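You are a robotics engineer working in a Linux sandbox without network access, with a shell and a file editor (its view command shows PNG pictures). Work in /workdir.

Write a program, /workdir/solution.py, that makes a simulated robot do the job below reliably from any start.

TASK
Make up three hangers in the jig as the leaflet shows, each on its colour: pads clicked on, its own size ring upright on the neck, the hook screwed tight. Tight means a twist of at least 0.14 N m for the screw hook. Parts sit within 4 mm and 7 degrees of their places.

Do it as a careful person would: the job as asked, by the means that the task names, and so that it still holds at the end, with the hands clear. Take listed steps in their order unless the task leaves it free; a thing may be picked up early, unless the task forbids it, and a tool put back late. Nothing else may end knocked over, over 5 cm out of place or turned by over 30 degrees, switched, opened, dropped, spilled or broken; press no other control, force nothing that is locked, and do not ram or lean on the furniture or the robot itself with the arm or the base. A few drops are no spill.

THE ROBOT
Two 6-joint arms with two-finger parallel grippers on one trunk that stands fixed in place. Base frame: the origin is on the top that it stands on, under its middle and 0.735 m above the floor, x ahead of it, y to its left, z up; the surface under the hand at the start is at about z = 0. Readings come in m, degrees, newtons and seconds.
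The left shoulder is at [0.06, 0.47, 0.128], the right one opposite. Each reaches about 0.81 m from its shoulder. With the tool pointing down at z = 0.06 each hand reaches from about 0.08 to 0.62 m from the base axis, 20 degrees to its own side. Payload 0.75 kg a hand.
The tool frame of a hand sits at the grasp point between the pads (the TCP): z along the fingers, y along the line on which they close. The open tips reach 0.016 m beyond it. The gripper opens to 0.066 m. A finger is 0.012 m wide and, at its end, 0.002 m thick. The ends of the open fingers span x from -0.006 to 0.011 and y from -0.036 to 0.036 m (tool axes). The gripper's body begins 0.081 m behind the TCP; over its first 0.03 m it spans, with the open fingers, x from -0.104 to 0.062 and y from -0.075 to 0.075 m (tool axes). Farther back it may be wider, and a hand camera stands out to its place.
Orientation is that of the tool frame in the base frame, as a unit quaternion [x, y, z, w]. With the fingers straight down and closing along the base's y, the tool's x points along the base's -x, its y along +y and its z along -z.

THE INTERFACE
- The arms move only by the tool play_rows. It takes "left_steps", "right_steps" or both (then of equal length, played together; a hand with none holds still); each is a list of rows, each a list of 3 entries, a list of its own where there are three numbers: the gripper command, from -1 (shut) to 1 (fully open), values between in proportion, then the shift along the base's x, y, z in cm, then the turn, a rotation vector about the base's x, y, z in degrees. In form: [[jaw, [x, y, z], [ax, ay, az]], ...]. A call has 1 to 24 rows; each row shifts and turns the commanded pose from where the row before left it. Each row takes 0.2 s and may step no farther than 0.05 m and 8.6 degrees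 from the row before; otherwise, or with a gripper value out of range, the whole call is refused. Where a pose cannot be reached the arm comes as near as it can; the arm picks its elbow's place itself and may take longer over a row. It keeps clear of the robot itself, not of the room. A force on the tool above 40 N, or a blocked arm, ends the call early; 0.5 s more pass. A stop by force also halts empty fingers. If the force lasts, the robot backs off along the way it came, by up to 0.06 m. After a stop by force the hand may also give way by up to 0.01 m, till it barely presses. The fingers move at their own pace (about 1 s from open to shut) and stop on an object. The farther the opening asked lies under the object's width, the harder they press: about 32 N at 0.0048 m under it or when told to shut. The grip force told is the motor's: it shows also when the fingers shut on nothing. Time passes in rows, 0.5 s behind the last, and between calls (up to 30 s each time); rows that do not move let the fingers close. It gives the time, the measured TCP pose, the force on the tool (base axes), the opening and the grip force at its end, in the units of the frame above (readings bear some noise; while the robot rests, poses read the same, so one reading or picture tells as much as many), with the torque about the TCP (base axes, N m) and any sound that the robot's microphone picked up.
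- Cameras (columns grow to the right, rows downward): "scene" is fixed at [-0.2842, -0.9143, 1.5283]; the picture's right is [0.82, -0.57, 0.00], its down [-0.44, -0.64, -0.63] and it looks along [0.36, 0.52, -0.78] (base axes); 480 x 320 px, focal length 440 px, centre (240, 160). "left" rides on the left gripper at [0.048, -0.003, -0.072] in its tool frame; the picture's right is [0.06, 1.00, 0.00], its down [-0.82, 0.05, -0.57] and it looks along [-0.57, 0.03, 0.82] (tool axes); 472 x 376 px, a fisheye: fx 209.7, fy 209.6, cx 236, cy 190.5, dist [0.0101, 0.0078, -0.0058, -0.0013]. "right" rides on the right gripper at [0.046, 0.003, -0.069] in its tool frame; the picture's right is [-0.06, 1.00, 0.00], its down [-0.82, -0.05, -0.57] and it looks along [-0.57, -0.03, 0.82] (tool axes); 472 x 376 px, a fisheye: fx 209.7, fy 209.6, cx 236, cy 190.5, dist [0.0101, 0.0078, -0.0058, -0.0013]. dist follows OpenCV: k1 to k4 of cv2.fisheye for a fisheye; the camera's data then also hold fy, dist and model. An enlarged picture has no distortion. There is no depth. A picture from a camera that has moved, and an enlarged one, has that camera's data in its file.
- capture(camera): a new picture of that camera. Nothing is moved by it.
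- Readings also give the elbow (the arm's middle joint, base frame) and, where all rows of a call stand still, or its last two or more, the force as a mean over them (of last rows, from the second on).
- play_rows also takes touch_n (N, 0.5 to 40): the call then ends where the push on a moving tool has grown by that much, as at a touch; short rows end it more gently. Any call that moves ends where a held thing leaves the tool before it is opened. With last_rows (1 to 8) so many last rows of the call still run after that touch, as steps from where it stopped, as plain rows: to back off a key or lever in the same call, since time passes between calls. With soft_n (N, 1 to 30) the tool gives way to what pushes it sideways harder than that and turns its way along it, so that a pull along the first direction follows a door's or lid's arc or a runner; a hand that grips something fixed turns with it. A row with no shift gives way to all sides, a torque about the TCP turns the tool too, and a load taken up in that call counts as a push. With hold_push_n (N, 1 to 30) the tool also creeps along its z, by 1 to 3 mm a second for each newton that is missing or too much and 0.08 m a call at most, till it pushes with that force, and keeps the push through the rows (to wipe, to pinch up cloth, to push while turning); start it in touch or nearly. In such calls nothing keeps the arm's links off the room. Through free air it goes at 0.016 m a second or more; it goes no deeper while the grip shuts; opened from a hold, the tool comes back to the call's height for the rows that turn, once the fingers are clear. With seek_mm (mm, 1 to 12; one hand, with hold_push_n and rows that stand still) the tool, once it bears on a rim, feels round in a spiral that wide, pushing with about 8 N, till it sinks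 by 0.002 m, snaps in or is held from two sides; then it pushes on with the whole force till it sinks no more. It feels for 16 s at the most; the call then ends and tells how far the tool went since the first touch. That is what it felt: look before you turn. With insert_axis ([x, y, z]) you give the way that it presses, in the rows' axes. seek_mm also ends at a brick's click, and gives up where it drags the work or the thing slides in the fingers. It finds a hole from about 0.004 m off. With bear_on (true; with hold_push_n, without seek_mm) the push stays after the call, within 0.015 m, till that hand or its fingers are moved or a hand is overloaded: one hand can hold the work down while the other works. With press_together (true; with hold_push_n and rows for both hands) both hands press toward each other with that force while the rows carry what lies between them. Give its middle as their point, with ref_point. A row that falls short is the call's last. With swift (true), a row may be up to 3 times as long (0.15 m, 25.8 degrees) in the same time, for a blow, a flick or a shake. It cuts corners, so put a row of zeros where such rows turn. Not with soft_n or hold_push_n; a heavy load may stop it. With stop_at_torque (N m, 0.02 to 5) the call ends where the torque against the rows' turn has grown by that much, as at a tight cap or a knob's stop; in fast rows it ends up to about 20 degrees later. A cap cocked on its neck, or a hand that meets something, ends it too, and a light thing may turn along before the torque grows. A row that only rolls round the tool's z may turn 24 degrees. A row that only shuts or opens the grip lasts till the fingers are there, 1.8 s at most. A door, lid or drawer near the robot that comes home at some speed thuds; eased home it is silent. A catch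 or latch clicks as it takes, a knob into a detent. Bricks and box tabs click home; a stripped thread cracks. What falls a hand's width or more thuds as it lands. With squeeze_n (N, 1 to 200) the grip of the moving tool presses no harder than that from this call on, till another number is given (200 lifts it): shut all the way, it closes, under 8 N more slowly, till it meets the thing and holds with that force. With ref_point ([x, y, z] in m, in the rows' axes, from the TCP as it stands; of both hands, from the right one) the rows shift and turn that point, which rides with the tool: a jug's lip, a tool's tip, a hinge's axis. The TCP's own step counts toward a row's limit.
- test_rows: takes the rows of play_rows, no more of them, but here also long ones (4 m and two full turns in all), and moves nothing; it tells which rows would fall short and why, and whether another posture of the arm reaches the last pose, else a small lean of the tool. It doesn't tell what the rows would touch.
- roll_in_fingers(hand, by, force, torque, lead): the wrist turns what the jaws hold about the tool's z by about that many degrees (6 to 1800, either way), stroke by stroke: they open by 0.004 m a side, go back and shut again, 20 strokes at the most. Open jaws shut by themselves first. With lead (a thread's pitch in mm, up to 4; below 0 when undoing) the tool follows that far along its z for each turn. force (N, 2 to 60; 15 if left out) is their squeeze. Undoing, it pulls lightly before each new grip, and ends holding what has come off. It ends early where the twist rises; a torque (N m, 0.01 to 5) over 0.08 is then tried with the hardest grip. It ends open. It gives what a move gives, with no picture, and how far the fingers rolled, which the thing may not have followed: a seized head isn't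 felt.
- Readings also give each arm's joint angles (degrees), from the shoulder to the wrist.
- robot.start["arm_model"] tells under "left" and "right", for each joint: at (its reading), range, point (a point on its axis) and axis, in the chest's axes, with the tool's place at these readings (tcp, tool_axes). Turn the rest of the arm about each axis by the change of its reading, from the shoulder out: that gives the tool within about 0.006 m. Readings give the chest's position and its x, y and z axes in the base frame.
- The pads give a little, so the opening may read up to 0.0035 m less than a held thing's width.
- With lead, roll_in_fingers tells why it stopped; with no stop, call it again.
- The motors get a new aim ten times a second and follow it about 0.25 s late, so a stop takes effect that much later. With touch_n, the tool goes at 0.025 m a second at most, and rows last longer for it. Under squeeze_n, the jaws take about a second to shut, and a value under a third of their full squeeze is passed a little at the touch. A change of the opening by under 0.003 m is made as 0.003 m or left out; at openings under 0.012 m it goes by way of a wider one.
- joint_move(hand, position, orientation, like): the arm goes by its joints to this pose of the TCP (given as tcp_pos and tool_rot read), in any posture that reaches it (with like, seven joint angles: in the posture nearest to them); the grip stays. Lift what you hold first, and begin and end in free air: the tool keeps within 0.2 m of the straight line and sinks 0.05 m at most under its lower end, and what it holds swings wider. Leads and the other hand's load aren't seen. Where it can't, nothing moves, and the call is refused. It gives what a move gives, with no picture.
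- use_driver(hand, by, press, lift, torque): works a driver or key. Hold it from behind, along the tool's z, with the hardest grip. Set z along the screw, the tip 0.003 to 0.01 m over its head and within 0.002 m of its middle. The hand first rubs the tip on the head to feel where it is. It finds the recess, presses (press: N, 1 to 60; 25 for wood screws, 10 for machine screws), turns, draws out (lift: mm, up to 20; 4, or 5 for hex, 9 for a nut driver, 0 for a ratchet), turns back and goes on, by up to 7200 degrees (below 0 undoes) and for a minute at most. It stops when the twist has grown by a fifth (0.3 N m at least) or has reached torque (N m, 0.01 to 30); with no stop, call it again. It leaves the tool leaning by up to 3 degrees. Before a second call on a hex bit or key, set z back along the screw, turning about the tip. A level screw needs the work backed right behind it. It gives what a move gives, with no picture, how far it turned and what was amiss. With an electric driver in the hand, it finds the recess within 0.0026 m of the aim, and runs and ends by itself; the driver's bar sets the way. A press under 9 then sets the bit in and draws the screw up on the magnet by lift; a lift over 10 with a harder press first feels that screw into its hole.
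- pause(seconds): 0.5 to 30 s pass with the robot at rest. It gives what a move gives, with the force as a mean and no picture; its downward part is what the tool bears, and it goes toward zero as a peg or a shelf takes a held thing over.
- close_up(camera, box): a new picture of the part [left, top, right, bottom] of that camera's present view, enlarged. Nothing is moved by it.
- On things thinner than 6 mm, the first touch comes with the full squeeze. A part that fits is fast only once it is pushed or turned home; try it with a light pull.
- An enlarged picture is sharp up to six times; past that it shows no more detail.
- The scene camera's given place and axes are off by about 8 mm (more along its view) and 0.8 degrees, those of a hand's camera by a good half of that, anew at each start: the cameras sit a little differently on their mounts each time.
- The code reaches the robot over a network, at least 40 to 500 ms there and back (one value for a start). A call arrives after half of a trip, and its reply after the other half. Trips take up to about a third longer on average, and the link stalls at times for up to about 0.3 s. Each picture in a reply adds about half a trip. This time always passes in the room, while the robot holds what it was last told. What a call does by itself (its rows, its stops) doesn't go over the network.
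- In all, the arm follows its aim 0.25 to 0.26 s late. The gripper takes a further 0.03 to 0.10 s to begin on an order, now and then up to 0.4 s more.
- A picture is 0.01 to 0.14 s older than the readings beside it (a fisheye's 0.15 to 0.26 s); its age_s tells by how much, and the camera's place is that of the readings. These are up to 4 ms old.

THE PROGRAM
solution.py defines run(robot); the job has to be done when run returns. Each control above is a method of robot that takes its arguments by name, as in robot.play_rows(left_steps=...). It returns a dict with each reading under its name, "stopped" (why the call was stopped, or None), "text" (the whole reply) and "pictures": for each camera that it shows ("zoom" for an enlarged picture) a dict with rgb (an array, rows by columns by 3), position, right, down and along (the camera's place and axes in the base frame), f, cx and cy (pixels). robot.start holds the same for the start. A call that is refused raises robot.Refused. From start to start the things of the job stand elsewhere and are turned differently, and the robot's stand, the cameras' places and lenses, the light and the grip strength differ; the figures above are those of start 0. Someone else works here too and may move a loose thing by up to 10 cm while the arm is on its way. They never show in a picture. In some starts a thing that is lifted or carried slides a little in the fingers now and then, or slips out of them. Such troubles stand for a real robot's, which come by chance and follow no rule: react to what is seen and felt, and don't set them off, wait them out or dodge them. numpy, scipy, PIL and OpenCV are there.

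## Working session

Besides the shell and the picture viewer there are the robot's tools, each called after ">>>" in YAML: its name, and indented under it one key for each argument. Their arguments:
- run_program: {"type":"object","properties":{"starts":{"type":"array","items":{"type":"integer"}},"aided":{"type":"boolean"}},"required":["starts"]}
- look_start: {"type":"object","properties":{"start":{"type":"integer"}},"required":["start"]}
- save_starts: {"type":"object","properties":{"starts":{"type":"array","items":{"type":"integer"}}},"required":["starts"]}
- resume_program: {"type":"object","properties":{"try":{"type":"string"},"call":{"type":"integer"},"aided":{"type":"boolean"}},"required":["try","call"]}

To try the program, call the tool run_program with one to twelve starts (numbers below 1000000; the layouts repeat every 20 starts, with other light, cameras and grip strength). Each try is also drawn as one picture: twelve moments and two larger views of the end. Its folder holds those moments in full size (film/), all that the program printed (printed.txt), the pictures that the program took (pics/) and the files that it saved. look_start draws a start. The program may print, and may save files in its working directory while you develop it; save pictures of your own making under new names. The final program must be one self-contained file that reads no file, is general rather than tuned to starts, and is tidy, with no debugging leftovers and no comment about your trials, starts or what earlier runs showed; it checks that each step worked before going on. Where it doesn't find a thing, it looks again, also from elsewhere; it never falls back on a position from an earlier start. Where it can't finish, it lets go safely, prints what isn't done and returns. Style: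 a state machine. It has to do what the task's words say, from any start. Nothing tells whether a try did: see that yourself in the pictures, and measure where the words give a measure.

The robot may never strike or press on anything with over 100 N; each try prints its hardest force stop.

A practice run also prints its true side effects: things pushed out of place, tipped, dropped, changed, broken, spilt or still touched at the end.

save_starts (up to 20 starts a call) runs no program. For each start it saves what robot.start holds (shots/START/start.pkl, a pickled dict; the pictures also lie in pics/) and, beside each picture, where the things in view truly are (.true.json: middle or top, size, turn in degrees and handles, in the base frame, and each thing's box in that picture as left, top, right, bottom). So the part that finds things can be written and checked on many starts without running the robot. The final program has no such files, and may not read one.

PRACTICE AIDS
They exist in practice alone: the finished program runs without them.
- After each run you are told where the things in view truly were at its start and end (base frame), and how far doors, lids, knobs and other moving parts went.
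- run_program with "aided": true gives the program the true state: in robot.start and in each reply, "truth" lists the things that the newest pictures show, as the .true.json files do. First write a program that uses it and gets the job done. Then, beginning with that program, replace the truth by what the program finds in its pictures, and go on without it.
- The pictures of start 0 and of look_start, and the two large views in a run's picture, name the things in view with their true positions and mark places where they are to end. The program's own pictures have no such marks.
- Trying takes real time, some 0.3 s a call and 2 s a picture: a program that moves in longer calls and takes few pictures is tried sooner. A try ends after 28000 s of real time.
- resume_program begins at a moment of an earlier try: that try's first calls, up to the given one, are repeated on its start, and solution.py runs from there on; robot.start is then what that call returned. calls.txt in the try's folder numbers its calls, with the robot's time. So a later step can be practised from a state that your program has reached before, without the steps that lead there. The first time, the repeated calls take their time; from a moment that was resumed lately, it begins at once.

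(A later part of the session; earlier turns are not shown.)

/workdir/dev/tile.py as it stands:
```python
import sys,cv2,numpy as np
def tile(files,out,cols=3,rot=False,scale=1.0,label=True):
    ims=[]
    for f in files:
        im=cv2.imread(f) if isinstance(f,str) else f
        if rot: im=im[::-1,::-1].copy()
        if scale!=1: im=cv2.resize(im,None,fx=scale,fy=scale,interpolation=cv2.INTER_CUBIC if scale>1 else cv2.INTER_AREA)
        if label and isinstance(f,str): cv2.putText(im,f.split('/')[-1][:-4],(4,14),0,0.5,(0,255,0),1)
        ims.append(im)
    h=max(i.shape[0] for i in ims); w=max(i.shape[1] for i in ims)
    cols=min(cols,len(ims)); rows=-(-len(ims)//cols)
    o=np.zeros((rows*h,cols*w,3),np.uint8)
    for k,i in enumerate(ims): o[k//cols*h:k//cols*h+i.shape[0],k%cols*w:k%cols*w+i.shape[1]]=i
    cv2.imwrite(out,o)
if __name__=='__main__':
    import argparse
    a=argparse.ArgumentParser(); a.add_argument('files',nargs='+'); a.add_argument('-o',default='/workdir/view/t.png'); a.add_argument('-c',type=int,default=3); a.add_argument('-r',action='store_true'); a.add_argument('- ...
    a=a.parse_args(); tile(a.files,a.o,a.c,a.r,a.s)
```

```bash
cd /workdir; cat src/i_find.py
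```

```text
from h_kinds import *  # DEV


# ---------------------------------------------------------------------------------------------
# Hints of parts in a picture
# ---------------------------------------------------------------------------------------------

CELL = 1.25 * MM
WHY = [[(6, 9), (7.6, 4.2), (9.3, 9)], [(7.6, 4.2), (7.6, 0.4)]]
LETTERING = {
    YELLOW: [[(0.9, 6.5), (0.9, 7.8), (2.4, 8.7), (4, 7.8), (4, 6), (1, 2.5), (0.9, 0.8), (4.3, 0.8)], *WHY],
    RED: [[(3.5, 0.4), (3.5, 9), (2.9, 9), (0.6, 2.5), (4.5, 2.5)], *WHY],
    BLUE: [[(4, 7.2), (4, 8), (2.5, 8.7), (0.9, 7.8), (0.9, 1.6), (2.5, 0.7), (4.1, 1.6), (4.1, 4.3), (2.8, 5),
            (0.9, 4.3)], *WHY]}


class Overhead:
    """What a view shows of the table round a spot, redrawn as seen from straight above."""

    SIZE = 360

    def __init__(self, view, spot, height):
        steps = (np.arange(self.SIZE) - self.SIZE / 2) * CELL
        self.points = np.stack(np.broadcast_arrays(spot[0] + steps, spot[1] + steps[:, None], height), -1)
        pixels = view.pixels(self.points)
        self.rgb = view.colours(pixels)
        self.clear = view.shows(pixels) & (np.linalg.norm((self.points - spot)[..., :2], axis=-1) < 0.2)

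    def leave_out(self, hidden):
        """Blanks what a test of points finds hidden."""
        coarse = self.points[1::3, 1::3]
        blank = hidden(coarse.reshape(-1, 3)).reshape(coarse.shape[:2])
        self.clear &= ~blank.repeat(3, 0).repeat(3, 1)

    def matches(self, field, patterns, least, allowed=True):
        """Where a field of complex values agrees with one of the patterns: the spot and the pattern."""
        spectrum = np.fft.fft2((field * self.clear).astype(np.complex64))
        scores = []
        for points, values in patterns:
            kernel = np.zeros(field.shape, np.complex64)
            np.add.at(kernel, tuple(np.rint(points / CELL).astype(int).T[::-1]), values / len(values))
            scores.append(np.fft.ifft2(spectrum * np.fft.fft2(kernel).conj()).real)
        best = np.max(scores, 0)
        peaks = np.argwhere((best == cv2.dilate(best, np.ones((21, 21)))) & (best > least) & self.clear & allowed)
        peaks = sorted(map(tuple, peaks), key=lambda peak: -best[peak])[:8]
        return [(self.points[peak], int(np.argmax([score[peak] for score in scores]))) for peak in peaks]

    def pads(self):
        """Pale patches of a pad's outline: their spots, each with the ways the pad may be turned."""
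        yaws = range(0, 180, 15)
        patterns = [trace(pad_plan()[[*range(40), 0]], spin(Z * yaw)) for yaw in yaws]
        slopes = gradient(tint(self.rgb, PALE))
        red, _, blue = np.moveaxis(cv2.blur(self.rgb, (13, 13)), -1, 0)
        cream = (red > 0.95 * blue) & (red < 1.6 * blue) & (blue > 1.12 * np.median(blue[self.clear]))
        return [(spot, [turn(Z * yaws[n]) @ rest[:3, :3] for rest in PAD_KIND.rests])
                for spot, n in self.matches(blurred(-slopes / (np.abs(slopes) + 0.02), 1), patterns, 0.33, cream)]

    def hooks(self):
        """Thin lines of a hook's form: their spots, each with the way the hook is turned."""
        turns = [turn(Z * yaw) @ rest[:3, :3] for rest in HOOK_KIND.rests for yaw in range(0, 360, 8)]
        patterns = []
        for rotation in turns:
            place = pose(rotation=rotation) @ pose(-HOOK_KIND.middle)
            lines = trace(np.vstack([-Z * STUB, wire_path()]), place), trace([(-10, 0, 1.5), (10, 0, 1.5)], place)
            points, rights = map(np.concatenate, zip(*lines))
            patterns.append((points, rights ** 2))
        shade = (100 * np.log((self.rgb[..., 2] + 22) / 22)).astype(np.uint8)
        slopes = gradient((shade - cv2.medianBlur(shade, 11).astype(np.float32)) / 100) ** 2
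        field = blurred(slopes, 1.2) / (blurred(np.abs(slopes), 1.2).real + 0.003)
        return [(spot, [turns[n]]) for spot, n in self.matches(field, patterns, 0.44)]


def blurred(field, sigma):
    real, imaginary = (cv2.GaussianBlur(np.float32(part), (0, 0), sigma) for part in (field.real, field.imag))
    return real + 1j * imaginary


def gradient(image):
    image = cv2.GaussianBlur(image, (0, 0), 0.6)
    return (cv2.Sobel(image, cv2.CV_32F, 1, 0) + 1j * cv2.Sobel(image, cv2.CV_32F, 0, 1)) / 4


def trace(corners, place):
    """Points along a line on a shape as seen from above, and the direction to the right of each."""
    flat = put(place, np.asarray(corners) * MM)[:, :2]
    points, rights = [], []
    for a, b in zip(flat, flat[1:]):
        count = math.ceil(norm(b - a) / CELL)
        points += list(np.linspace(a, b, count, endpoint=False))
        rights += [-1j * complex(*unit(b - a))] * count
    return np.array(points), np.array(rights)


def hanger_places(view, blob, ground):
    """The poses of a hanger whose ends are those of a patch of its colour."""
    flat = view.on_level(blob, np.median(ground.level(view.on_level(blob, 0.04))) + 14 * MM)
    along = flat @ np.linalg.svd(flat - flat.mean(0), full_matrices=False)[2][0]
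    if not 0.2 < np.ptp(along) < 0.33:
        return []
    first, last = flat[along < along.min() + 8 * MM].mean(0), flat[along > along.max() - 8 * MM].mean(0)
    way = unit(last - first)
    middles = [(first + last) / 2] + [first + 0.136 * way, last - 0.136 * way] * int(np.ptp(along) < 0.265)
    upright, flat = (rest[:3, :3] for rest in HANGER_KIND.rests)
    return [pose(middle, turn(Z * heading(way)) @ rotation) @ pose(-Z * 14 * MM)
            for middle in middles for rotation in (upright, flat, turn(Z * 180) @ flat)]


def hook_score(fit, scale):
    """How well the worst stretches of a hook show: by their rims, and as grey bands that stand out.

    The rim of polished wire mirrors what lies behind it, so that its edges alone tell too little.
    """
    outline = fit.outlines[0]
    height = outline.local[:, 2] / MM
    radius = np.where(height < 0, 3, WIRE)[:, None]
    steps = (np.linspace(-1, 1, 23) * (radius + 2.3) - radius) * MM * scale
    line = outline.pixels[:, None] + steps[..., None] * outline.across[:, None]
    rgb = np.mean([outline.view.colours(line + t * MM * scale * outline.along[:, None]) for t in (-0.3, 0, 0.3)], 0)
    shade = np.log(rgb.sum(2) + 30)
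    sides, inner = np.stack([shade[:, :4], shade[:, -4:]], 1), shade[:, 7:-7]
    contrast = np.maximum(inner.max(1) - sides.mean(2).max(1), sides.mean(2).min(1) - inner.min(1))
    gleam = rgb[np.arange(len(rgb)), 7 + inner.argmax(1)]
    band = (contrast > 0.06 + np.ptp(sides, axis=2).min(1)) & (np.ptp(gleam, axis=1) < 0.15 * (gleam.sum(1) + 30))

    def shares(found, stretches):
        chosen = [(height > low) & (height < high) for low, high in stretches]
        return sorted(found[rows].mean() for rows in chosen if rows.sum() > 6) or [0.0]

    return (0.65 * shares(fit.misses < max(0.9 * MM * scale, 1.5), ((-13, 32), (32, 80)))[0]
            + 0.35 * np.mean(shares(band, ((-11, -1), (6, 21), (23, 35), (35, 80)))[:2]))


def lettering_sense(view, ring):
    """1 where a view shows the ring's lettering upright, -1 where upside down, 0 where it cannot tell."""
    step = 0.25
    label = np.zeros((44, 48), np.float32)
    for stroke in LETTERING[ring.colour]:
        cv2.polylines(label, [np.int32((np.multiply(stroke, (1, -1)) + (0.9, 10.1)) / step)], False, 1, 6)
    label = cv2.GaussianBlur(label, (0, 0), 1.2)
    around = np.arange(0, 7.5, step / RING_RADIUS)
    outward = np.column_stack([np.cos(around), np.sin(around), 0 * around])
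    heights = np.arange(RING_TOP - 0.8, 0.7, -step)
    wall = put(ring.place, (outward * RING_RADIUS + heights[:, None, None] * Z) * MM)
    pixels = view.pixels(wall)
    seen = (unit(view.frame[:3, 3] - wall) * (outward @ ring.place[:3, :3].T)).sum(-1) > 0.2
    seen &= view.shows(pixels) & ~view.screened(wall.reshape(-1, 3)).reshape(seen.shape)
    whole = cv2.matchTemplate(np.float32(seen), np.ones_like(label), cv2.TM_CCORR) > 0.92 * label.size
    ink = np.float32(-tint(view.colours(pixels), ring.colour))
    up, down = ((cv2.matchTemplate(ink, np.ascontiguousarray(form), cv2.TM_CCOEFF_NORMED) * whole).max()
                for form in (label, label[::-1, ::-1]))
    return int(np.sign(up - down)) if max(up, down) > 0.6 and abs(up - down) > 0.12 else 0


# ---------------------------------------------------------------------------------------------
# What stands where
# ---------------------------------------------------------------------------------------------

class Scene:
    def __init__(self, arms):
        left, right = (arm.kinematics.shoulder[:3, 3] for arm in arms)
        base = pose((left + right) / 2 * (X + Y), turn(Z * (heading(left - right) - 90)))
        self.ground = Room([(BENCH, np.eye(4)), (SURROUNDINGS, np.eye(4)),
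                            (STAND, base @ pose(-X * SHOULDERS["left"]))])
        self.parts = []

    def items(self, *without):
        return [(part.shape, part.place) for part in self.parts if part not in without]

    def room(self, *without):
        return Room(self.items(*without), self.ground)

    def lacks(self, kind, colour):
        known = sum(part.kind is kind and part.colour == colour for part in self.parts)
        return known < kind.count / len(kind.shapes)

    def missing(self):
        return [(kind, colour) for kind in KINDS for colour in kind.shapes if self.lacks(kind, colour)]

    def hidden(self, view, points):
        """Which points lie behind or within things that are known."""
        hidden = view.screened(points)
        for shape, place in [(SURROUNDINGS, np.eye(4)), *self.items()]:
            back = inv(place)
            hidden |= shape.blocks(put(back, points), put(back, view.frame[:3, 3]), 2 * MM)
        return hidden

    def match(self, view, part, places, shift, tilt, reach, loose=False, axes=None):
        """Fits a part from each of the poses, and moves it to the best fit if that is good.

        shift (m) and tilt (degrees) are the doubt of the poses, in the given axes or the world's;
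        reach (m) is the width of the search.
        A loose part is expected to be at rest on what stands below, and in its commonest way.
        """
        kind = part.kind
        scale = view.focal[0] / norm(put(places[0], kind.middle) - view.frame[:3, 3])
        reaches = [max(reach * scale / 2 ** n, 3) for n in range(5) if n < 3 or reach * scale / 2 ** n > 2]
        spread = np.concatenate([np.broadcast_to(shift, 3), np.broadcast_to(tilt, 3)])
        near = [(other.shape, other.place) for other in self.parts
                if other is not part and norm(other.centre - places[0][:3, 3]) < 0.2]

        def fitted(place, reaches, pitch=5, spread=spread):
            pivot = pose(put(place, kind.middle), axes)
            fit = Fit([view], [(part.shape, inv(pivot) @ place)], pivot, spread, reaches, near, pitch=pitch)
            fit.place = tidy(fit.motion @ place)
            fit.score = fit.share if fit.count < 25 or kind is not HOOK_KIND else hook_score(fit, scale)
            fit.rank = fit.score - 0.1 * (loose and kind is PAD_KIND and fit.place[2, 2] < 0.8)
            return fit

        if len(places) > 3:
            rough = sorted((fitted(place, reaches[:3], 12) for place in places), key=lambda fit: -fit.rank)
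            places, reaches = [fit.place for fit in rough[:3]], reaches[1:]
        fit = max((fitted(place, reaches) for place in places), key=lambda fit: fit.rank)
        if loose and kind is not HANGER_KIND:
            place = self.resting(view, kind, fit.place[:3, :3], put(fit.place, kind.middle), self.ground)
            rested = fitted(place, reaches[-3:], spread=np.array([2 * MM, 2 * MM, 0.15 * MM, 0.4, 0.4, 6]))
            fit = rested if rested.score > fit.score - 0.08 else fit
        fit.good = fit.score > kind.least_share and fit.count > 24
        if fit.good:
            part.place = fit.place
        return fit

    def resting(self, view, kind, rotation, spot, room):
        """The pose at rest of a part whose middle a view shows in line with a spot."""
        pixel = view.pixels(spot)
        place = kind.laid(rotation, spot * (X + Y) + Z * room.level(spot))
        for _ in range(2):
            centre = view.on_level(pixel, put(place, kind.middle)[2])
            place = kind.settled(pose(centre, rotation) @ pose(-kind.middle), room)
        return place

    def examine(self, arm, kind, colour, places, view=None):
        """Looks closely at what may be a part. If it is one, and a new one, takes it in and returns it."""
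        part = Part(kind, colour, places[0])
        if not self.lacks(kind, colour) or self.hidden(view or arm.view, put(places[0], kind.points)).mean() > 0.35:
            return None
        view = view or arm.look(np.vstack([put(place, kind.hull) for place in places]))
        fit = self.match(view, part, places, 5 * MM, 8, 14 * MM if kind is HANGER_KIND else 6 * MM, True)
        if not fit.good or self.hidden(view, put(part.place, kind.points)).mean() > 0.5:
            return None
        self.parts.append(part)
        self.read_top(view, part)
        return part

    def read_top(self, view, part):
        if not part.top_known:
            sense = lettering_sense(view, part)
            part.top_known = sense != 0
            if sense < 0:
                part.place = part.place @ about(part.kind.middle, turn(X * 180))

    def paint_of(self, view, colour, bridge):
        """The patches of a colour that nothing known accounts for, joined over gaps of so many pixels."""
        mask = painted(cv2.GaussianBlur(view.rgb.astype(np.float32), (0, 0), 0.8), colour)
        pixels = np.argwhere(mask)[:, ::-1]
        on_plate = np.abs(view.on_level(pixels, PLATE_TOP * MM) / MM - X * PATCHES[colour] * PITCH)
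        known = self.hidden(view, view.on_level(pixels, 0)) | (on_plate[:, :2] < (23, 48)).all(1)
        mask[tuple(pixels[known | ~view.shows(pixels)].T[::-1])] = False
        joined = blobs(cv2.dilate(np.uint8(mask), np.ones((bridge, bridge))), 1)
        patches = [blob[mask[blob[:, 1], blob[:, 0]]] for blob in joined]
        return sorted((patch for patch in patches if len(patch) > 40), key=len, reverse=True)

    def search(self, arm, spot, heights):
        """Looks, from where the arm is, for the missing parts round a spot, at about these heights."""
        whole = arm.overview(self.items())
        for colour in PATCHES:
            for bridge in (5, 31):
                for blob in self.paint_of(whole, colour, bridge)[:2] * self.lacks(HANGER_KIND, colour):
                    places = hanger_places(whole, blob, self.ground)
                    if places:
                        self.examine(arm, HANGER_KIND, colour, places, whole)
        room = self.room()
        turns = [np.eye(3)] + [turn(Z * yaw) @ turn(X * 90) for yaw in range(0, 180, 30)]
        for colour in PATCHES:
            for blob in self.paint_of(whole, colour, 3) * self.lacks(RING_KIND, colour):
                flat = whole.on_level(blob, 15 * MM)
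                middle = (flat.min(0) + flat.max(0)) / 2
                if 18 * MM < np.ptp(flat, axis=0).max() < 45 * MM and norm(middle - spot) < 0.24:
                    places = [self.resting(whole, RING_KIND, rotation, middle, room) for rotation in turns]
                    tilted = [about(put(places[0], RING_KIND.middle), turn(turn(Z * yaw) @ X * 33)) @ places[0]
                              for yaw in range(0, 360, 60)]
                    self.examine(arm, RING_KIND, colour, places + tilted)
        if self.lacks(PAD_KIND, ANY) or self.lacks(HOOK_KIND, ANY):
            for view, height in itertools.product((arm.look(spot[None], 260), whole), heights):
                overhead = Overhead(view, spot, height)
                for kind, hints in ((PAD_KIND, overhead.pads), (HOOK_KIND, overhead.hooks)):
                    if self.lacks(kind, ANY):
                        overhead.leave_out(lambda points: self.hidden(view, points))
                        for middle, turns in hints():
                            self.examine(arm, kind, ANY, [self.resting(view, kind, r, middle, room) for r in turns])
            self.search_sockets(arm, whole, spot)

    def search_sockets(self, arm, view, spot):
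        """A hook that stands in a socket hides the socket's wooden top."""
        for x, y in SOCKETS:
            top = np.array([x, y, SOCKET_TOP]) * MM
            rim = top + circle(6.5, 0, 12) * MM
            pixels = view.pixels(rim)
            if norm(top - spot) < 0.2 and view.shows(pixels).all() and not self.hidden(view, rim).any():
                red, _, blue = view.colours(pixels[None])[0].T
                if np.median(red / (blue + 1)) < 1.7:
                    self.examine(arm, HOOK_KIND, ANY, [pose(top, turn(Z * yaw)) for yaw in range(0, 360, 20)])
```

```bash
cd /workdir; cat src/b_vision.py src/c_models.py; cat dev/harness.py dev/ed.py dev/build.py
```

```text
from a_geometry import *  # DEV


# ---------------------------------------------------------------------------------------------
# Pictures, and the fitting of shapes to their edges
# ---------------------------------------------------------------------------------------------

class View:
    """A picture. Its frame has x to the right, y down and z along the line of sight."""

    def __init__(self, picture):
        self.rgb = np.asarray(picture["rgb"])
        self.frame = pose(picture["position"], Rotation.from_matrix(np.column_stack(
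            [picture["right"], picture["down"], picture["along"]])).as_matrix())
        self.focal = np.array([picture["f"], picture.get("fy", picture["f"])])
        self.middle = np.array([picture["cx"], picture["cy"]]) - 0.5
        self.dist = np.asarray(picture["dist"]) if picture.get("model") == "fisheye" else None
        self.height, self.width = self.rgb.shape[:2]
        self.screens = []

    def bend(self, theta):
        return theta * (1 + sum(k * theta ** (2 * n + 2) for n, k in enumerate(self.dist)))

    def project(self, local):
        """Pixels of points that are given in the camera's frame."""
        if self.dist is None:
            scale = 1 / np.maximum(local[..., 2], 1e-4)
        else:
            radius = np.maximum(np.hypot(local[..., 0], local[..., 1]), 1e-9)
            scale = self.bend(np.minimum(np.arctan2(radius, local[..., 2]), 1.4)) / radius
        return local[..., :2] * scale[..., None] * self.focal + self.middle

    def pixels(self, points):
        return self.project(put(inv(self.frame), points))

    def rays(self, pixels):
        """Directions in the base frame."""
        flat = (np.asarray(pixels, float) - self.middle) / self.focal
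        depth = np.ones(flat.shape[:-1])
        if self.dist is not None:
            radius = np.maximum(np.linalg.norm(flat, axis=-1), 1e-9)
            theta = radius.copy()
            for _ in range(4):
                theta = np.minimum(theta + radius - self.bend(theta), 1.45)
            depth = radius / np.tan(theta)
        return unit(np.concatenate([flat, depth[..., None]], -1)) @ self.frame[:3, :3].T

    def on_level(self, pixels, height):
        rays = self.rays(pixels)
        eye = self.frame[:3, 3]
        return eye + rays * ((height - eye[2]) / np.minimum(rays[..., 2:], -0.05))

    def shows(self, pixels, border=3):
        inside = ((pixels > border) & (pixels < [self.width - 1 - border, self.height - 1 - border]))
        inside = inside.all(-1)
        if self.dist is not None:
            offset = pixels - self.middle
            inside &= (np.linalg.norm(offset, axis=-1) < 226 - border) & (offset[..., 1] < 135)
        return inside

    def screened(self, points):
        """Which points (base frame) lie behind what rides with the camera."""
        hidden = np.zeros(len(points), bool)
        for shape, place, grow in self.screens:
            back = inv(self.frame @ place)
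            hidden |= shape.blocks(put(back, points), put(back, self.frame[:3, 3]), grow)
        return hidden

    def colours(self, pixels):
        pixels = pixels.astype(np.float32)
        return cv2.remap(self.rgb.astype(np.float32), pixels[..., 0], pixels[..., 1],
                         cv2.INTER_LINEAR, borderMode=cv2.BORDER_REPLICATE)


def tint(rgb, colour):
    """A measure that is higher on a thing of that colour than round it."""
    r, g, b = rgb[..., 0], rgb[..., 1], rgb[..., 2]
    total = r + g + b + 30
    if colour == PALE:
        return 0.3 * np.log(b + 10) - 0.5 * np.abs(r - b) / total
    if colour == DARK:
        return -0.35 * np.log(total)
    if colour == WOOD:
        return (r - b) / total + 0.15 * np.log(total)
    if colour == YELLOW:
        return 1.5 * (g - b) / total + 0.05 * np.log(total)
    return (r - g) / total if colour == RED else (b - r) / total


class Outline:
    """The edges of a placed shape that a view should show."""

    def __init__(self, view, shape, place, others=(), pitch=5.0, only=None):
        self.view = view
        samples = shape.samples if only is None else shape.samples[only(shape.samples[:, :3])]
        eye = put(inv(place), view.frame[:3, 3])
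        sight = unit(eye - samples[:, :3])
        face_a, face_b = (samples[:, 6:9] * sight).sum(1), (samples[:, 9:12] * sight).sum(1)
        creased = samples[:, 13]
        rim = ((face_a > 0) != (face_b > 0)) & (creased < 2)
        keep = rim | ((creased == 1) & (np.minimum(face_a, face_b) > 0.08))
        keep |= (creased == 2) & (face_a > 0.15)
        samples, rim = samples[keep], rim[keep] | (creased[keep] == 2)
        points = put(place, samples[:, :3])
        pixels = view.pixels(points)
        along = view.pixels(points + samples[:, 3:6] @ place[:3, :3].T * 1e-5) - pixels
        length = np.linalg.norm(along, axis=1) * 1e5 * samples[:, 14]
        keep = np.flatnonzero(view.shows(pixels) & ((points - view.frame[:3, 3]) @ view.frame[:3, 2] > 0.01))
        keep = keep[np.diff(np.floor(np.cumsum(np.minimum(length[keep] / pitch, 1)) + 0.5), prepend=0) > 0]
        keep = keep[~view.screened(points[keep])]
        for other, where in ((shape, place), *others):
            back = inv(where)
            keep = keep[~other.blocks(put(back, points[keep]), put(back, view.frame[:3, 3]), -0.25 * MM)]
        samples = samples[keep]
        self.local, self.pixels, self.along = samples[:, :3], pixels[keep], unit(along[keep])
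        outward = (samples[:, 6:9] * (samples[:, 13:14] < 2) + samples[:, 9:12]) @ place[:3, :3].T
        across = self.along[:, ::-1] * [1, -1]
        sense = ((view.pixels(points[keep] + outward * 1e-5) - self.pixels) * across).sum(1)
        self.across = across * np.where(sense < 0, -1, 1)[:, None]
        self.colour = np.where(rim[keep], samples[:, 12], ANY)
        scale = view.focal[0] * MM / norm(eye)
        self.calm = int(np.clip(2.2 * scale + 2, 4, 14)) if METAL in self.colour else 0

    def find(self, reach):
        """Notes the three best edges across each sample: their offsets and strengths."""
        stride = max(1.0, reach / 14)
        count = math.ceil(reach / stride) + 4
        steps = np.arange(-count, count + 1 + self.calm) * stride
        self.offsets = self.strengths = np.zeros((0, 3))
        if not len(self.pixels):
            return
        line = self.pixels[:, None] + steps[:, None] * self.across[:, None]
        taps = np.array([-1.5, 0, 1.5]) * stride
        rgb = self.view.colours(np.concatenate([line + t * self.along[:, None] for t in taps]))
        rgb = rgb.reshape(3, len(line), -1, 3).mean(0)
        inner, outer = (rgb[:, :-4] + rgb[:, 1:-3]) / 2, (rgb[:, 3:-1] + rgb[:, 4:]) / 2
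        step = 0.35 * np.linalg.norm(np.log((inner + 10) / (outer + 10)), axis=2) / math.sqrt(3)
        for colour in np.unique(self.colour[self.colour != ANY]):
            rows = self.colour == colour
            if colour != METAL:
                signed = tint(inner[rows], colour) - tint(outer[rows], colour)
                step[rows] = np.maximum(signed, 0.6 * step[rows]) if colour == PALE else signed
        middle = step[:, 1:-1]
        peaks = np.where((middle >= step[:, :-2]) & (middle > step[:, 2:]), middle, 0)
        if self.calm:
            # Polished metal has strong edges within it; its rim is the one with none farther out.
            beyond = np.max([np.roll(middle, -k, 1) for k in range(3, self.calm + 1)], 0)
            rims = 0.015 + 0.1 * (peaks / (peaks + 0.03) - beyond / (beyond + 0.03) - 0.1)
            peaks = np.where((self.colour == METAL)[:, None], rims, peaks)
            peaks[:, -self.calm:] = 0
        peaks *= self.view.shows(line[:, 3:-3], 1)
        best = np.argsort(-peaks, 1)[:, :3]
        rows = np.arange(len(line))[:, None]
        window = rgb[rows[..., None], best[..., None] + np.arange(7)]
        first, last = window[:, :, :2].mean(2), window[:, :, -2:].mean(2)
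        change = (first - last)[:, :, None]
        share = ((window - last[:, :, None]) * change).sum(3) / ((change * change).sum(3) + 1e-6)
        shift = np.clip(share[:, :, 1:-1].clip(-0.1, 1.1).sum(2) - 2.5, -1.5, 1.5)
        self.offsets = steps[best + 3] + shift * stride
        self.strengths = np.clip((peaks[rows, best] - 0.015) / 0.07, 0, 1)


class Fit:
    """Moves a pivot, and the shapes that ride on it, till their edges lie on those in the views.

    spread holds the doubt of the first guess, along (m) and about (degrees) the pivot's axes.
    reaches are the widths of the search in pixels, one for each round. parts lists the shapes
    with their poses on the pivot, or gives that list for a view.
    """

    def __init__(self, views, parts, pivot, spread, reaches, others=(), only=None, pitch=5.0):
        sigma = np.concatenate([spread[:3], np.radians(spread[3:])])
        self.pivot = pivot = tidy(pivot)
        for reach in reaches:
            self.outlines = []
            for view in views:
                riders = parts(view) if callable(parts) else parts
                placed = [(shape, self.pivot @ place) for shape, place in riders]
                for n, (shape, place) in enumerate(placed):
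                    rest = [*placed[:n], *placed[n + 1:], *others]
                    outline = Outline(view, shape, place, rest, pitch, only)
                    outline.find(reach)
                    outline.riding = put(riders[n][1], outline.local)
                    self.outlines.append(outline)
            self.count = sum(len(outline.pixels) for outline in self.outlines)
            self.share, self.doubt = 0.0, np.diag(sigma ** 2)
            self.misses = np.full(self.count, np.inf)
            if self.count < 8:
                break
            self.settle(pivot, sigma, reach)
        self.motion = self.pivot @ inv(pivot)
        self.error = math.sqrt(np.trace(self.doubt[:3, :3]))

    def shifts(self, pivot):
        return np.concatenate([((o.view.pixels(put(pivot, o.riding)) - o.pixels) * o.across).sum(1)
                               for o in self.outlines])

    def settle(self, start, sigma, reach):
        offsets = np.concatenate([outline.offsets for outline in self.outlines])
        strengths = np.concatenate([outline.strengths for outline in self.outlines])
        origin = self.pivot
        slope = np.column_stack([self.shifts(origin @ nudge(step)) for step in np.eye(6) * 1e-5]) * 1e5
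        moved = inv(start) @ origin
        before = np.concatenate([moved[:3, 3], np.radians(turn_of(moved))])
        change = np.zeros(6)
        for width in np.geomspace(max(reach / 2, 1), max(reach / 10, 0.6), 10):
            miss = offsets - (slope @ change)[:, None]
            weight = strengths * np.exp(-0.5 * (miss / width) ** 2)
            weight /= weight.sum(1, keepdims=True) + 0.1
            scale = 1 / (4 * width ** 2)
            normal = scale * (slope.T * weight.sum(1)) @ slope + np.diag(sigma ** -2.0)
            pull = scale * slope.T @ (weight * miss).sum(1) - (before + change) / sigma ** 2
            change += np.linalg.solve(normal, pull)
        self.pivot = origin @ nudge(change)
        self.doubt = np.linalg.inv(normal)
        self.misses = np.where(strengths > 0.25, np.abs(miss), np.inf).min(1)
        self.share = float(np.mean(self.misses < max(1.5, reach / 5)))
from b_vision import *  # DEV

BOARD = np.array([165.1, 420.5])
BOARD_TOP = 11.0
SOCKETS = [(115.4, -351.3), (115.4, -283.3), (115.4, -215.2)]
SOCKET_TOP = 24.7
PLATE_TOP = 31.0
PITCH = 80.0
PATCHES = {YELLOW: -1, RED: 0, BLUE: 1}


def make_bench():
    """The jig on its board, with the hook sockets and the hanger rack; the jig's middle is the origin."""
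    bench = Shape(4)
    bench.box((-109.5, -154.5, BOARD_TOP), (109.5, 154.5, PLATE_TOP), WOOD)
    rail = [(0, PLATE_TOP), (8.4, PLATE_TOP), (8.4, 43), (2.5, 43), (0, 39.1)]
    stop = [(0, PLATE_TOP), (11, PLATE_TOP), (11, 43), (2.5, 43), (0, 39.1)]
    for colour, k in PATCHES.items():
        x = k * PITCH
        bench.mark([(x + dx, y, PLATE_TOP) for dx, y in ((-20, -45), (20, -45), (20, 45), (-20, 45))], colour, 2)
        bench.lathe([(9.3, BOARD_TOP), (9.3, SOCKET_TOP)], WOOD, (*SOCKETS[k + 1], 0), 24)
        for end in (-1, 1):
            bench.loft([[(x + dx, end * (140.9 + dy), z) for dy, z in stop] for dx in (-14.85, 14.85)],
                       ANY, 30, spacing=2)
            for side in (-1, 1):
                bench.loft([[(x + side * (6.45 + dx), end * y, z) for dx, z in rail] for y in (105, 140.9)],
                           ANY, 30, spacing=2)
                y = 277.6 + 62.3 * k
                bench.box((end * 105.5, y + side * 6.6, BOARD_TOP), (end * 135, y + side * 12.5, 22), WOOD)
    a, b = BOARD - 5
    bench.mark([(-a, -b, BOARD_TOP), (-a, b, BOARD_TOP), (a, b, BOARD_TOP), (a, -b, BOARD_TOP)], WOOD)
    bench.lump([(x * BOARD[0], y * BOARD[1], z) for x in (-1, 1) for y in (-1, 1) for z in (0, BOARD_TOP - 0.3)])
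    return bench


def make_surroundings():
    """The leaflet on its stand, the tub and the two walls, all a little larger than they are."""
    things = Shape(9)
    things.lump([(x, y, z) for y in (-290, 270) for x, z in ((188, 0), (335, 290), (420, 290), (420, 0))])
    for low, high in (((-170, -760, 0), (240, -545, 85)), ((-500, 640, 0), (500, 760, 900)),
                      ((400, -760, 0), (500, 760, 900))):
        things.lump(list(itertools.product(*zip(low, high))))
    return things


def make_stand():
    """The robot's own fixed parts, in its base frame."""
    stand = Shape(9)
    for x, y, radius, top in ((0, 0, 62, 900), (60, 470, 115, 50), (60, -470, 115, 50), (60, 470, 85, 200),
                              (60, -470, 85, 200)):
        stand.lump([circle(radius, z, 12) + (x, y, 0) for z in (0, top)])
    return stand


def make_finger(side):
    finger = Shape(0.7)
    tip = [(-1.5, -0.07, 16), (8.53, -0.07, 16), (8.53, 1.52, 16), (-1.5, 1.52, 16)]
    root = [(-18.1, 4.59, -30), (17.39, 4.59, -30), (17.39, 22.59, -30), (-18.1, 17.6, -30)]
    finger.loft(np.array([tip, root]) * [1, side, 1], DARK, crease=179)
    finger.lump(np.array(root + [(x, y, -58) for x in (-29, 23) for y in (7, 28)]) * [1, side, 1])
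    finger.lump([(x, side * y, z) for x, z in ((-29, -50), (20, -42), (29, -45), (33, -56), (22, -81),
                                              (-24, -81)) for y in (6, 30)])
    return finger


BENCH, SURROUNDINGS, STAND = make_bench(), make_surroundings(), make_stand()
FINGERS = {side: make_finger(side) for side in (-1, 1)}


def fingers_at(opening):
    return [(FINGERS[side], pose((0, side * opening / 2, 0))) for side in (-1, 1)]
"""Runs the job with a trace, overlays and checkpoints."""
import sys,pickle,os,time,functools,copyreg; sys.path[:0]=['/workdir/dev']
import shutil,glob
if os.path.basename(os.getcwd())[:3].isdigit() and not os.path.exists('src'): shutil.copytree('/workdir/src','src',ignore=shutil.ignore_patterns('__pycache__'))
sys.path.insert(0,'/workdir/src')
import k_job,i_find,f_arm,j_plan,h_kinds
from k_job import *
from lib import Log
from vis import draw
np.set_printoptions(suppress=True,linewidth=200,precision=1)
SHAPES=[BENCH,SURROUNDINGS,STAND,*FINGERS.values(),*HANGERS.values(),*RINGS.values(),PAD,HOOK,*KINDS]
class P(pickle.Pickler):
    def persistent_id(s,o):
        if isinstance(o,(Shape,Kind)):
            for n,x in enumerate(SHAPES):
                if x is o: return n
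        if isinstance(o,Log): return -1
class U(pickle.Unpickler):
    def persistent_load(s,n): return SHAPES[n] if n>=0 else None
Room.__getstate__=lambda s:dict(heights=s.heights.astype(np.float32),widened={})
import gzip
def dump(job,name):
    with gzip.open(name,'wb',1) as f: P(f).dump(job)
def undump(name): return U(gzip.open(name)).load()
TR=[None]; JOB=[None]; N=[0]
def tr(*a):
    if TR[0]: print(*a,file=TR[0],flush=True)
def fmt(T): return '%s %s'%(np.round(T[:3,3]*1e3,1),np.round(turn_of(T)).astype(int))
def snap(view,items,name,text):
    N[0]+=1; os.makedirs('v',exist_ok=True)
    cv2.imwrite(f'v/{N[0]:03d}_{name}.jpg',draw(view,items,1,200/np.percentile(view.rgb,98),pitch=7,text=text)); return N[0]
_match=Scene.match
def match(s,view,part,places,*a,**k):
    if TR[0]: os.makedirs('m',exist_ok=True); dump((view,part,list(places),a,[p for p in s.parts if p is not part],sys._getframe(1).f_code.co_name),f'm/{N[0]+1:03d}.gz')
    f=_match(s,view,part,places,*a,**k)
    n=snap(view,[(part.shape,f.place)],part.kind.name,'%.2f'%f.score)
    d=gap(places[3 if len(places)==7 else 0],f.place)
    tr('    v%d %s %s %.2f/%d at %s tilt %.0f moved %.1f/%.0f'%(n,part.kind.name,'ok' if f.good else 'NO',f.score,f.count,np.round(put(f.place,part.kind.middle)*1e3,1),angle(f.place[:3,2],Z),d[0]*1e3,d[1])); return f
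Scene.match=match
_ls=i_find.lettering_sense
def ls(view,ring):
    r=_ls(view,ring); tr('      letters',r); return r
i_find.lettering_sense=ls
LAST=[None]
_ph=Job.place_hanger
def ph(s,holder,place):
    b=sys._getframe(1).f_locals.get('best')
    if b: LAST[0]=b
    return _ph(s,holder,place)
Job.place_hanger=ph
_sl=Arm.slide
def sl(s,goal,*a,**k):
    before=s.tool; r=_sl(s,goal,*a,**k); fr=sys._getframe(1)
    if TR[0]: print(s.link.robot.n,s.side,fr.f_code.co_name,fr.f_lineno-fr.f_code.co_firstlineno,*np.round(np.concatenate([goal[:3,3]-before[:3,3],s.tool[:3,3]-goal[:3,3],goal[:3,3]-s.kinematics.shoulder[:3,3]])*1e3,2),*np.round(s.joints-s.kinematics.joints(goal),3),*np.round(s.kinematics.joints(goal),2),*np.round(s.kinematics.joints(goal)-s.kinematics.joints(before),2),file=open('slides.txt','a'))
    return r
Arm.slide=sl
_fh=Job.follow_hanger
def fh(s,holder,*views):
    if TR[0]: os.makedirs('m',exist_ok=True); dump((views,holder.part,holder.place,[p for p in s.scene.parts if p is not holder.part]),f'm/f{N[0]+1:03d}.gz')
    r=_fh(s,holder,*views); n=snap(views[-1],[(holder.part.shape,holder.part.place)],'follow','')
    tr('    v%d follow'%n,r,np.round(holder.part.place[:3,3]*1e3,1),'lean %.1f'%angle(holder.part.place[:3,2],Z),'%.2f'%LAST[0].share); return r
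Job.follow_hanger=fh
_tb=Arm.take_bearings
def tb(s,view,*a,**k):
    before=s.tool; r=_tb(s,view,*a,**k)
    if JOB[0] and JOB[0].scene and (not r or gap(before,s.tool)[0]>.0006): tr('    bearings',r,'%.1f'%(gap(before,s.tool)[0]*1e3))
    return r
Arm.take_bearings=tb
_call=Link.call
def call(s,control,**kw):
    r=_call(s,control,**kw)
    if 'time' in r:
        ex=[x[:120] for x in r['text'].splitlines() if x.startswith(('heard','stopped')) or 'out of reach' in x]
        if ex: tr('    !',s.robot.n,*ex)
    return r
Link.call=call
_fg=Job.height_over_seat
def fg(s):
    import linecache; fr=sys._getframe(1)
    if fr.f_code.co_name=='has_sunk_to':
        tr('    peck',np.round((put(s.arm.tool,s.held[:3,3])-s.seat.place[:3,3])*1e3,1),s.arm.reading('ft_force'),s.arm.width)
    return _fg(s)
Job.height_over_seat=fg
_tw=Arm.twist
def tw(s,*a):
    q=s.joints[5]; r=_tw(s,*a); tr('    twist %.0f>%.0f'%(q,s.joints[5]),r,s.width); return r
Arm.twist=tw
_sh=Arm.shift
def sh(s,*a,**k):
    r=_sh(s,*a,**k); tr('    shift',np.round(put(s.tool,TIP)*1e3,1),s.reading('ft_force')); return r
Arm.shift=sh
STATES='calibrate survey make_room read_ring choose approach grasp carry put_down insert check press screw straighten recover unload inspect finish'.split()
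STOP=[lambda job,name:False]
def wrapped(name):
    f=getattr(Job,name)
    @functools.wraps(f)
    def g(s):
        rb=s.link.robot
        if name not in('calibrate','grasp','carry','approach'): dump(s,f'ck/{rb.n:04d}_{name}.gz')
        if STOP[0](s,name): tr('STOP',rb.n); return None
        tr('%d t%.0f %s'%(rb.n,s.link.readings['time'],name)); t=time.process_time()
        try: r=f(s)
        except Trouble as e: tr('  TROUBLE',e); raise
        if name in('choose','make_room') and r.__name__ in('approach','read_ring'):
            m=s.move; tr('  >',s.seat.name if name=='choose' else 'aside '+m.part.kind.name,m.arm.side,'cost %.1f'%m.cost,'final' if m.final else 'rest %s'%fmt(m.goal),'from',np.round(m.part.centre*1e3),'lean %.0f'%angle((m.part.place@m.grip)[:3,2],-Z),'cpu %.0f'%(time.process_time()-t))
        return r
    setattr(Job,name,g)
for n in STATES: wrapped(n)
def go(robot,ck=None,state=None,stop=None):
    os.makedirs('ck',exist_ok=True); TR[0]=open('trace.txt','w')
    if stop: STOP[0]=stop
    rb=Log(robot)
    if ck:
        run,n=ck; f=sorted(glob.glob(f'/workdir/runs/{run}/ck/{n:04d}_{state or "*"}.gz'),key=os.path.getmtime)[0]
        job=undump(f); job.link.robot=rb; rb.n=n; state=f.split('_',2)[-1][:-3]
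    else: job=Job(rb); state='calibrate'
    JOB[0]=job; sys.stdout=TR[0]; job.run(getattr(job,state)); dump(job,'ck/end.gz')
    tr('END t%.0f'%job.link.readings['time'],'calls',rb.n,'cpu %.0f'%time.process_time(),'troubles',job.troubles)
def spy(robot,test):
    """After each play_rows, traces the truth of the things that pass a test."""
    inner=Link.call
    def call(s,control,**kw):
        r=inner(s,control,**kw)
        if control=='play_rows':
            t=robot.capture(camera='scene').get('truth',[]); t=t['things'] if isinstance(t,dict) else t
            a=JOB[0].arm
            tr('      spy',s.robot.n,np.round(a.tool[:3,3]*1e3,1),'q6 %.0f'%a.joints[5],a.reading('ft_force'),a.reading('wrist_torque'),'w%.1f'%(a.width*1e3),' | '.join('%s %s y%s t%s'%(x['name'],np.round(np.array(x['centre'])*1e3,1),x.get('yaw'),x.get('tilt')) for x in t if test(x)))
        return r
    Link.call=call
def edit(name,*pairs):
    p='/workdir/src/'+name+'.py'; s=open(p).read()
    for pair in pairs:
        if len(pair)==2:
            a,b=pair; assert s.count(a)==1,(name,s.count(a),a[:70]); s=s.replace(a,b)
        else:
            a,z,b=pair; assert s.count(a)==1,(name,s.count(a),a[:70]); i=s.index(a); j=s.index(z,i+1); s=s[:i]+b+s[j:]
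    open(p,'w').write(s)
import glob,re,sys
HEAD='''"""Makes up three hangers in the jig: hangers in, pads clicked on, rings on the necks, hooks screwed tight.

The hand cameras find everything by fitting the edges of known shapes. The arms are calibrated on the jig,
and each part is looked at before it is taken, in the hand, and after it has been fitted.
The state machine is the class Job, at the end of the file.
"""
'''
out=HEAD
for f in sorted(glob.glob('/workdir/src/[a-k]_*.py')):
    out+=''.join(l for l in open(f) if not l.rstrip().endswith('# DEV'))
open(sys.argv[1] if len(sys.argv)>1 else '/workdir/solution.py','w').write(out)
```

```bash
cd /workdir; cat dev/t54.py dev/t50.py dev/st.py dev/vs.sh; ls runs/036_start41/ck | tail -30 | tr '\n' ' '; df -h /workdir | tail -1
```

```text
from t50 import *
for run,f in (('036_start41','1024_screw'),('036_start42','0851_screw'),('036_start43','0986_screw')):
    job=undump(f'/workdir/runs/{run}/ck/{f}.gz'); room=job.room()
    hook=job.seat.part; r=job.scene.room(hook)
    print(run,job.arm.side,[(a.side,crown(a,r,hook)[0]) for a in job.arms])
    arm = min(job.arms, key=lambda arm: crown(arm, r, hook)[0] + 8 * (arm is not job.arm))
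    if arm is not job.arm: print(' park',job.arm.route(room,job.arm.joints,park(job.arm)) is not None)
    arm.opening=.025
    goal=arm.kinematics.joints(lifted(crown(arm,r,hook)[1],.03)); op=max(.025,arm.width)
    print(arm.joints,goal,op,fmt(arm.tool),fmt(arm.kinematics.tool(goal)))
    for q in (arm.joints,goal): print(why(arm,room,q,op,.003))
    print(arm.route(room,arm.joints,goal))
import sys; sys.path.insert(0,'/workdir/dev')
from harness import *
def why(arm,room,joints,opening,margin,load=None):
    elbow, wrist, _ = links(joints + np.degrees(arm.kinematics.values[6:12]))
    tools = arm.kinematics.tool(joints)
    crook = hinge(2, joints[..., 0]) @ hinge(1, joints[..., 1]) @ (UPPER_ARM * Z)
    limb = np.stack([crook] + [elbow + share * (wrist - elbow) for share in (0, 0.4, 0.6, 0.8, 1)], -2)
    limb = np.concatenate([put(arm.kinematics.shoulder, limb),(tools[..., :3, 3] - 0.16 * tools[..., :3, 2])[..., None, :]], -2)
    finger = FINGER_POINTS + Y * opening / 2
    return 'limb %s fingers %.0f body %.0f'%(np.round((limb[..., 2] - room.level(limb, 0.04))*1e3),room.headroom(tools, np.vstack([finger, finger * [1, -1, 1]]), margin)*1e3,room.headroom(tools, BODY_POINTS, margin + 7 * MM)*1e3)
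if __name__=='__main__':
  for run,f in (('033_start21','0422_choose'),('033_start30','0855_screw')):
    job=undump(f'/workdir/runs/{run}/ck/{f}.gz')
    room=job.room()
    if 'choose' in f:
        Job.choose.__wrapped__(job); move=job.move; arm=move.arm; part=move.part
        print('arm at work',job.arm.side,'plan',arm.side)
        if arm is not job.arm: arm=job.arm; goal=park(arm); op=arm.opening
        else:
            goal=arm.kinematics.joints(backed(part.place @ move.grip, APPROACH + 5 * MM)); op=max(move.width+.014,arm.width)
    else:
        hook=job.seat.part; r=job.scene.room(hook)
        arm = min(job.arms, key=lambda arm: crown(arm, r, hook)[0] + 8 * (arm is not job.arm)); print(job.arm.side,arm.side)
        goal=arm.kinematics.joints(lifted(crown(arm,r,hook)[1],.03)); op=max(.025,arm.width)
    print(arm.joints,goal,op,fmt(arm.tool),fmt(arm.kinematics.tool(goal)))
    for q in (arm.joints,goal): print(why(arm,room,q,op,.003))
    for up,down in((0,0),(12,12),(38,38)):
        corners=[arm.joints,arm.joints-JOINT[1]*up,goal-JOINT[1]*down,goal]
        path=np.vstack([np.linspace(a, b, 2 + int(np.abs(b - a).max() / 1.5)) for a, b in zip(corners, corners[1:])])
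        ok=arm.clear(room,path,op,.003); print(up,''.join('.' if o else 'X' for o in ok))
        if not ok.all(): print(why(arm,room,path[np.argmin(ok)],op,.003))
import re,sys,glob
kind=sys.argv[1]
for f in sorted(sum([glob.glob(f'/workdir/runs/{p}_*/trace.txt') for p in sys.argv[2:]],[])):
    L=open(f).read().splitlines(); cur=None
    for i,l in enumerate(L):
        if l.startswith('  > '): cur=l
        if re.match(r'\d+ t\d+ insert',l) and cur and re.match(r'  > (a )?'+kind,cur):
            pk=[];j=i+1;tb=''
            while j<len(L) and not re.match(r'\d+ t\d+ ',L[j]):
                m=re.match(r'\s+peck \[(.*?)\] \[.*, (.*)\]',L[j])
                if m: pk.append('(%s|%s)'%(','.join(m[1].split()),m[2]))
                if 'TROUBLE' in L[j]: tb=' T:'+L[j][10:40]
                j+=1
            chk=''
            for k in range(j,min(j+5,len(L))):
                m=re.match(r'\s+v\d+ '+kind+r' (\w+ [\d.]+)/\d+ at \[(.*)\] tilt (\d+) moved (.*)',L[k])
                if m: chk='%s z%s t%s m%s'%(m[1],m[2].split()[2],m[3],m[4]); break
            print(f.split('/')[3][2:].replace('_start','_'),L[i].split()[0],re.search(r'(left|right)',cur)[1][0],len(pk),' '.join(pk[:2]+pk[2:][-1:]),chk,tb)
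#!/bin/bash
# vs.sh RUN_START cols scale n n n...
d=$(ls -d /workdir/runs/$1); c=$2; s=$3; shift 3; f=""
for n in "$@"; do f="$f $(ls $d/v/$(printf %03d $n)_*)"; done
python3 /workdir/dev/tile.py $f -c $c -s $s
0813_insert.gz 0931_recover.gz 0931_unload.gz 0934_put_down.gz 0939_choose.gz 0950_insert.gz 1022_check.gz 1024_recover.gz 1024_screw.gz 1026_check.gz 1026_choose.gz 1028_screw.gz 1029_recover.gz 1031_check.gz 1031_choose.gz 1033_screw.gz 1034_recover.gz 1036_check.gz 1036_choose.gz 1038_screw.gz 1039_recover.gz 1041_check.gz 1041_choose.gz 1043_screw.gz 1044_recover.gz 1046_check.gz 1046_choose.gz 1048_screw.gz 1049_recover.gz end.gz /dev/vda        252G   14G   68G  17% /
```

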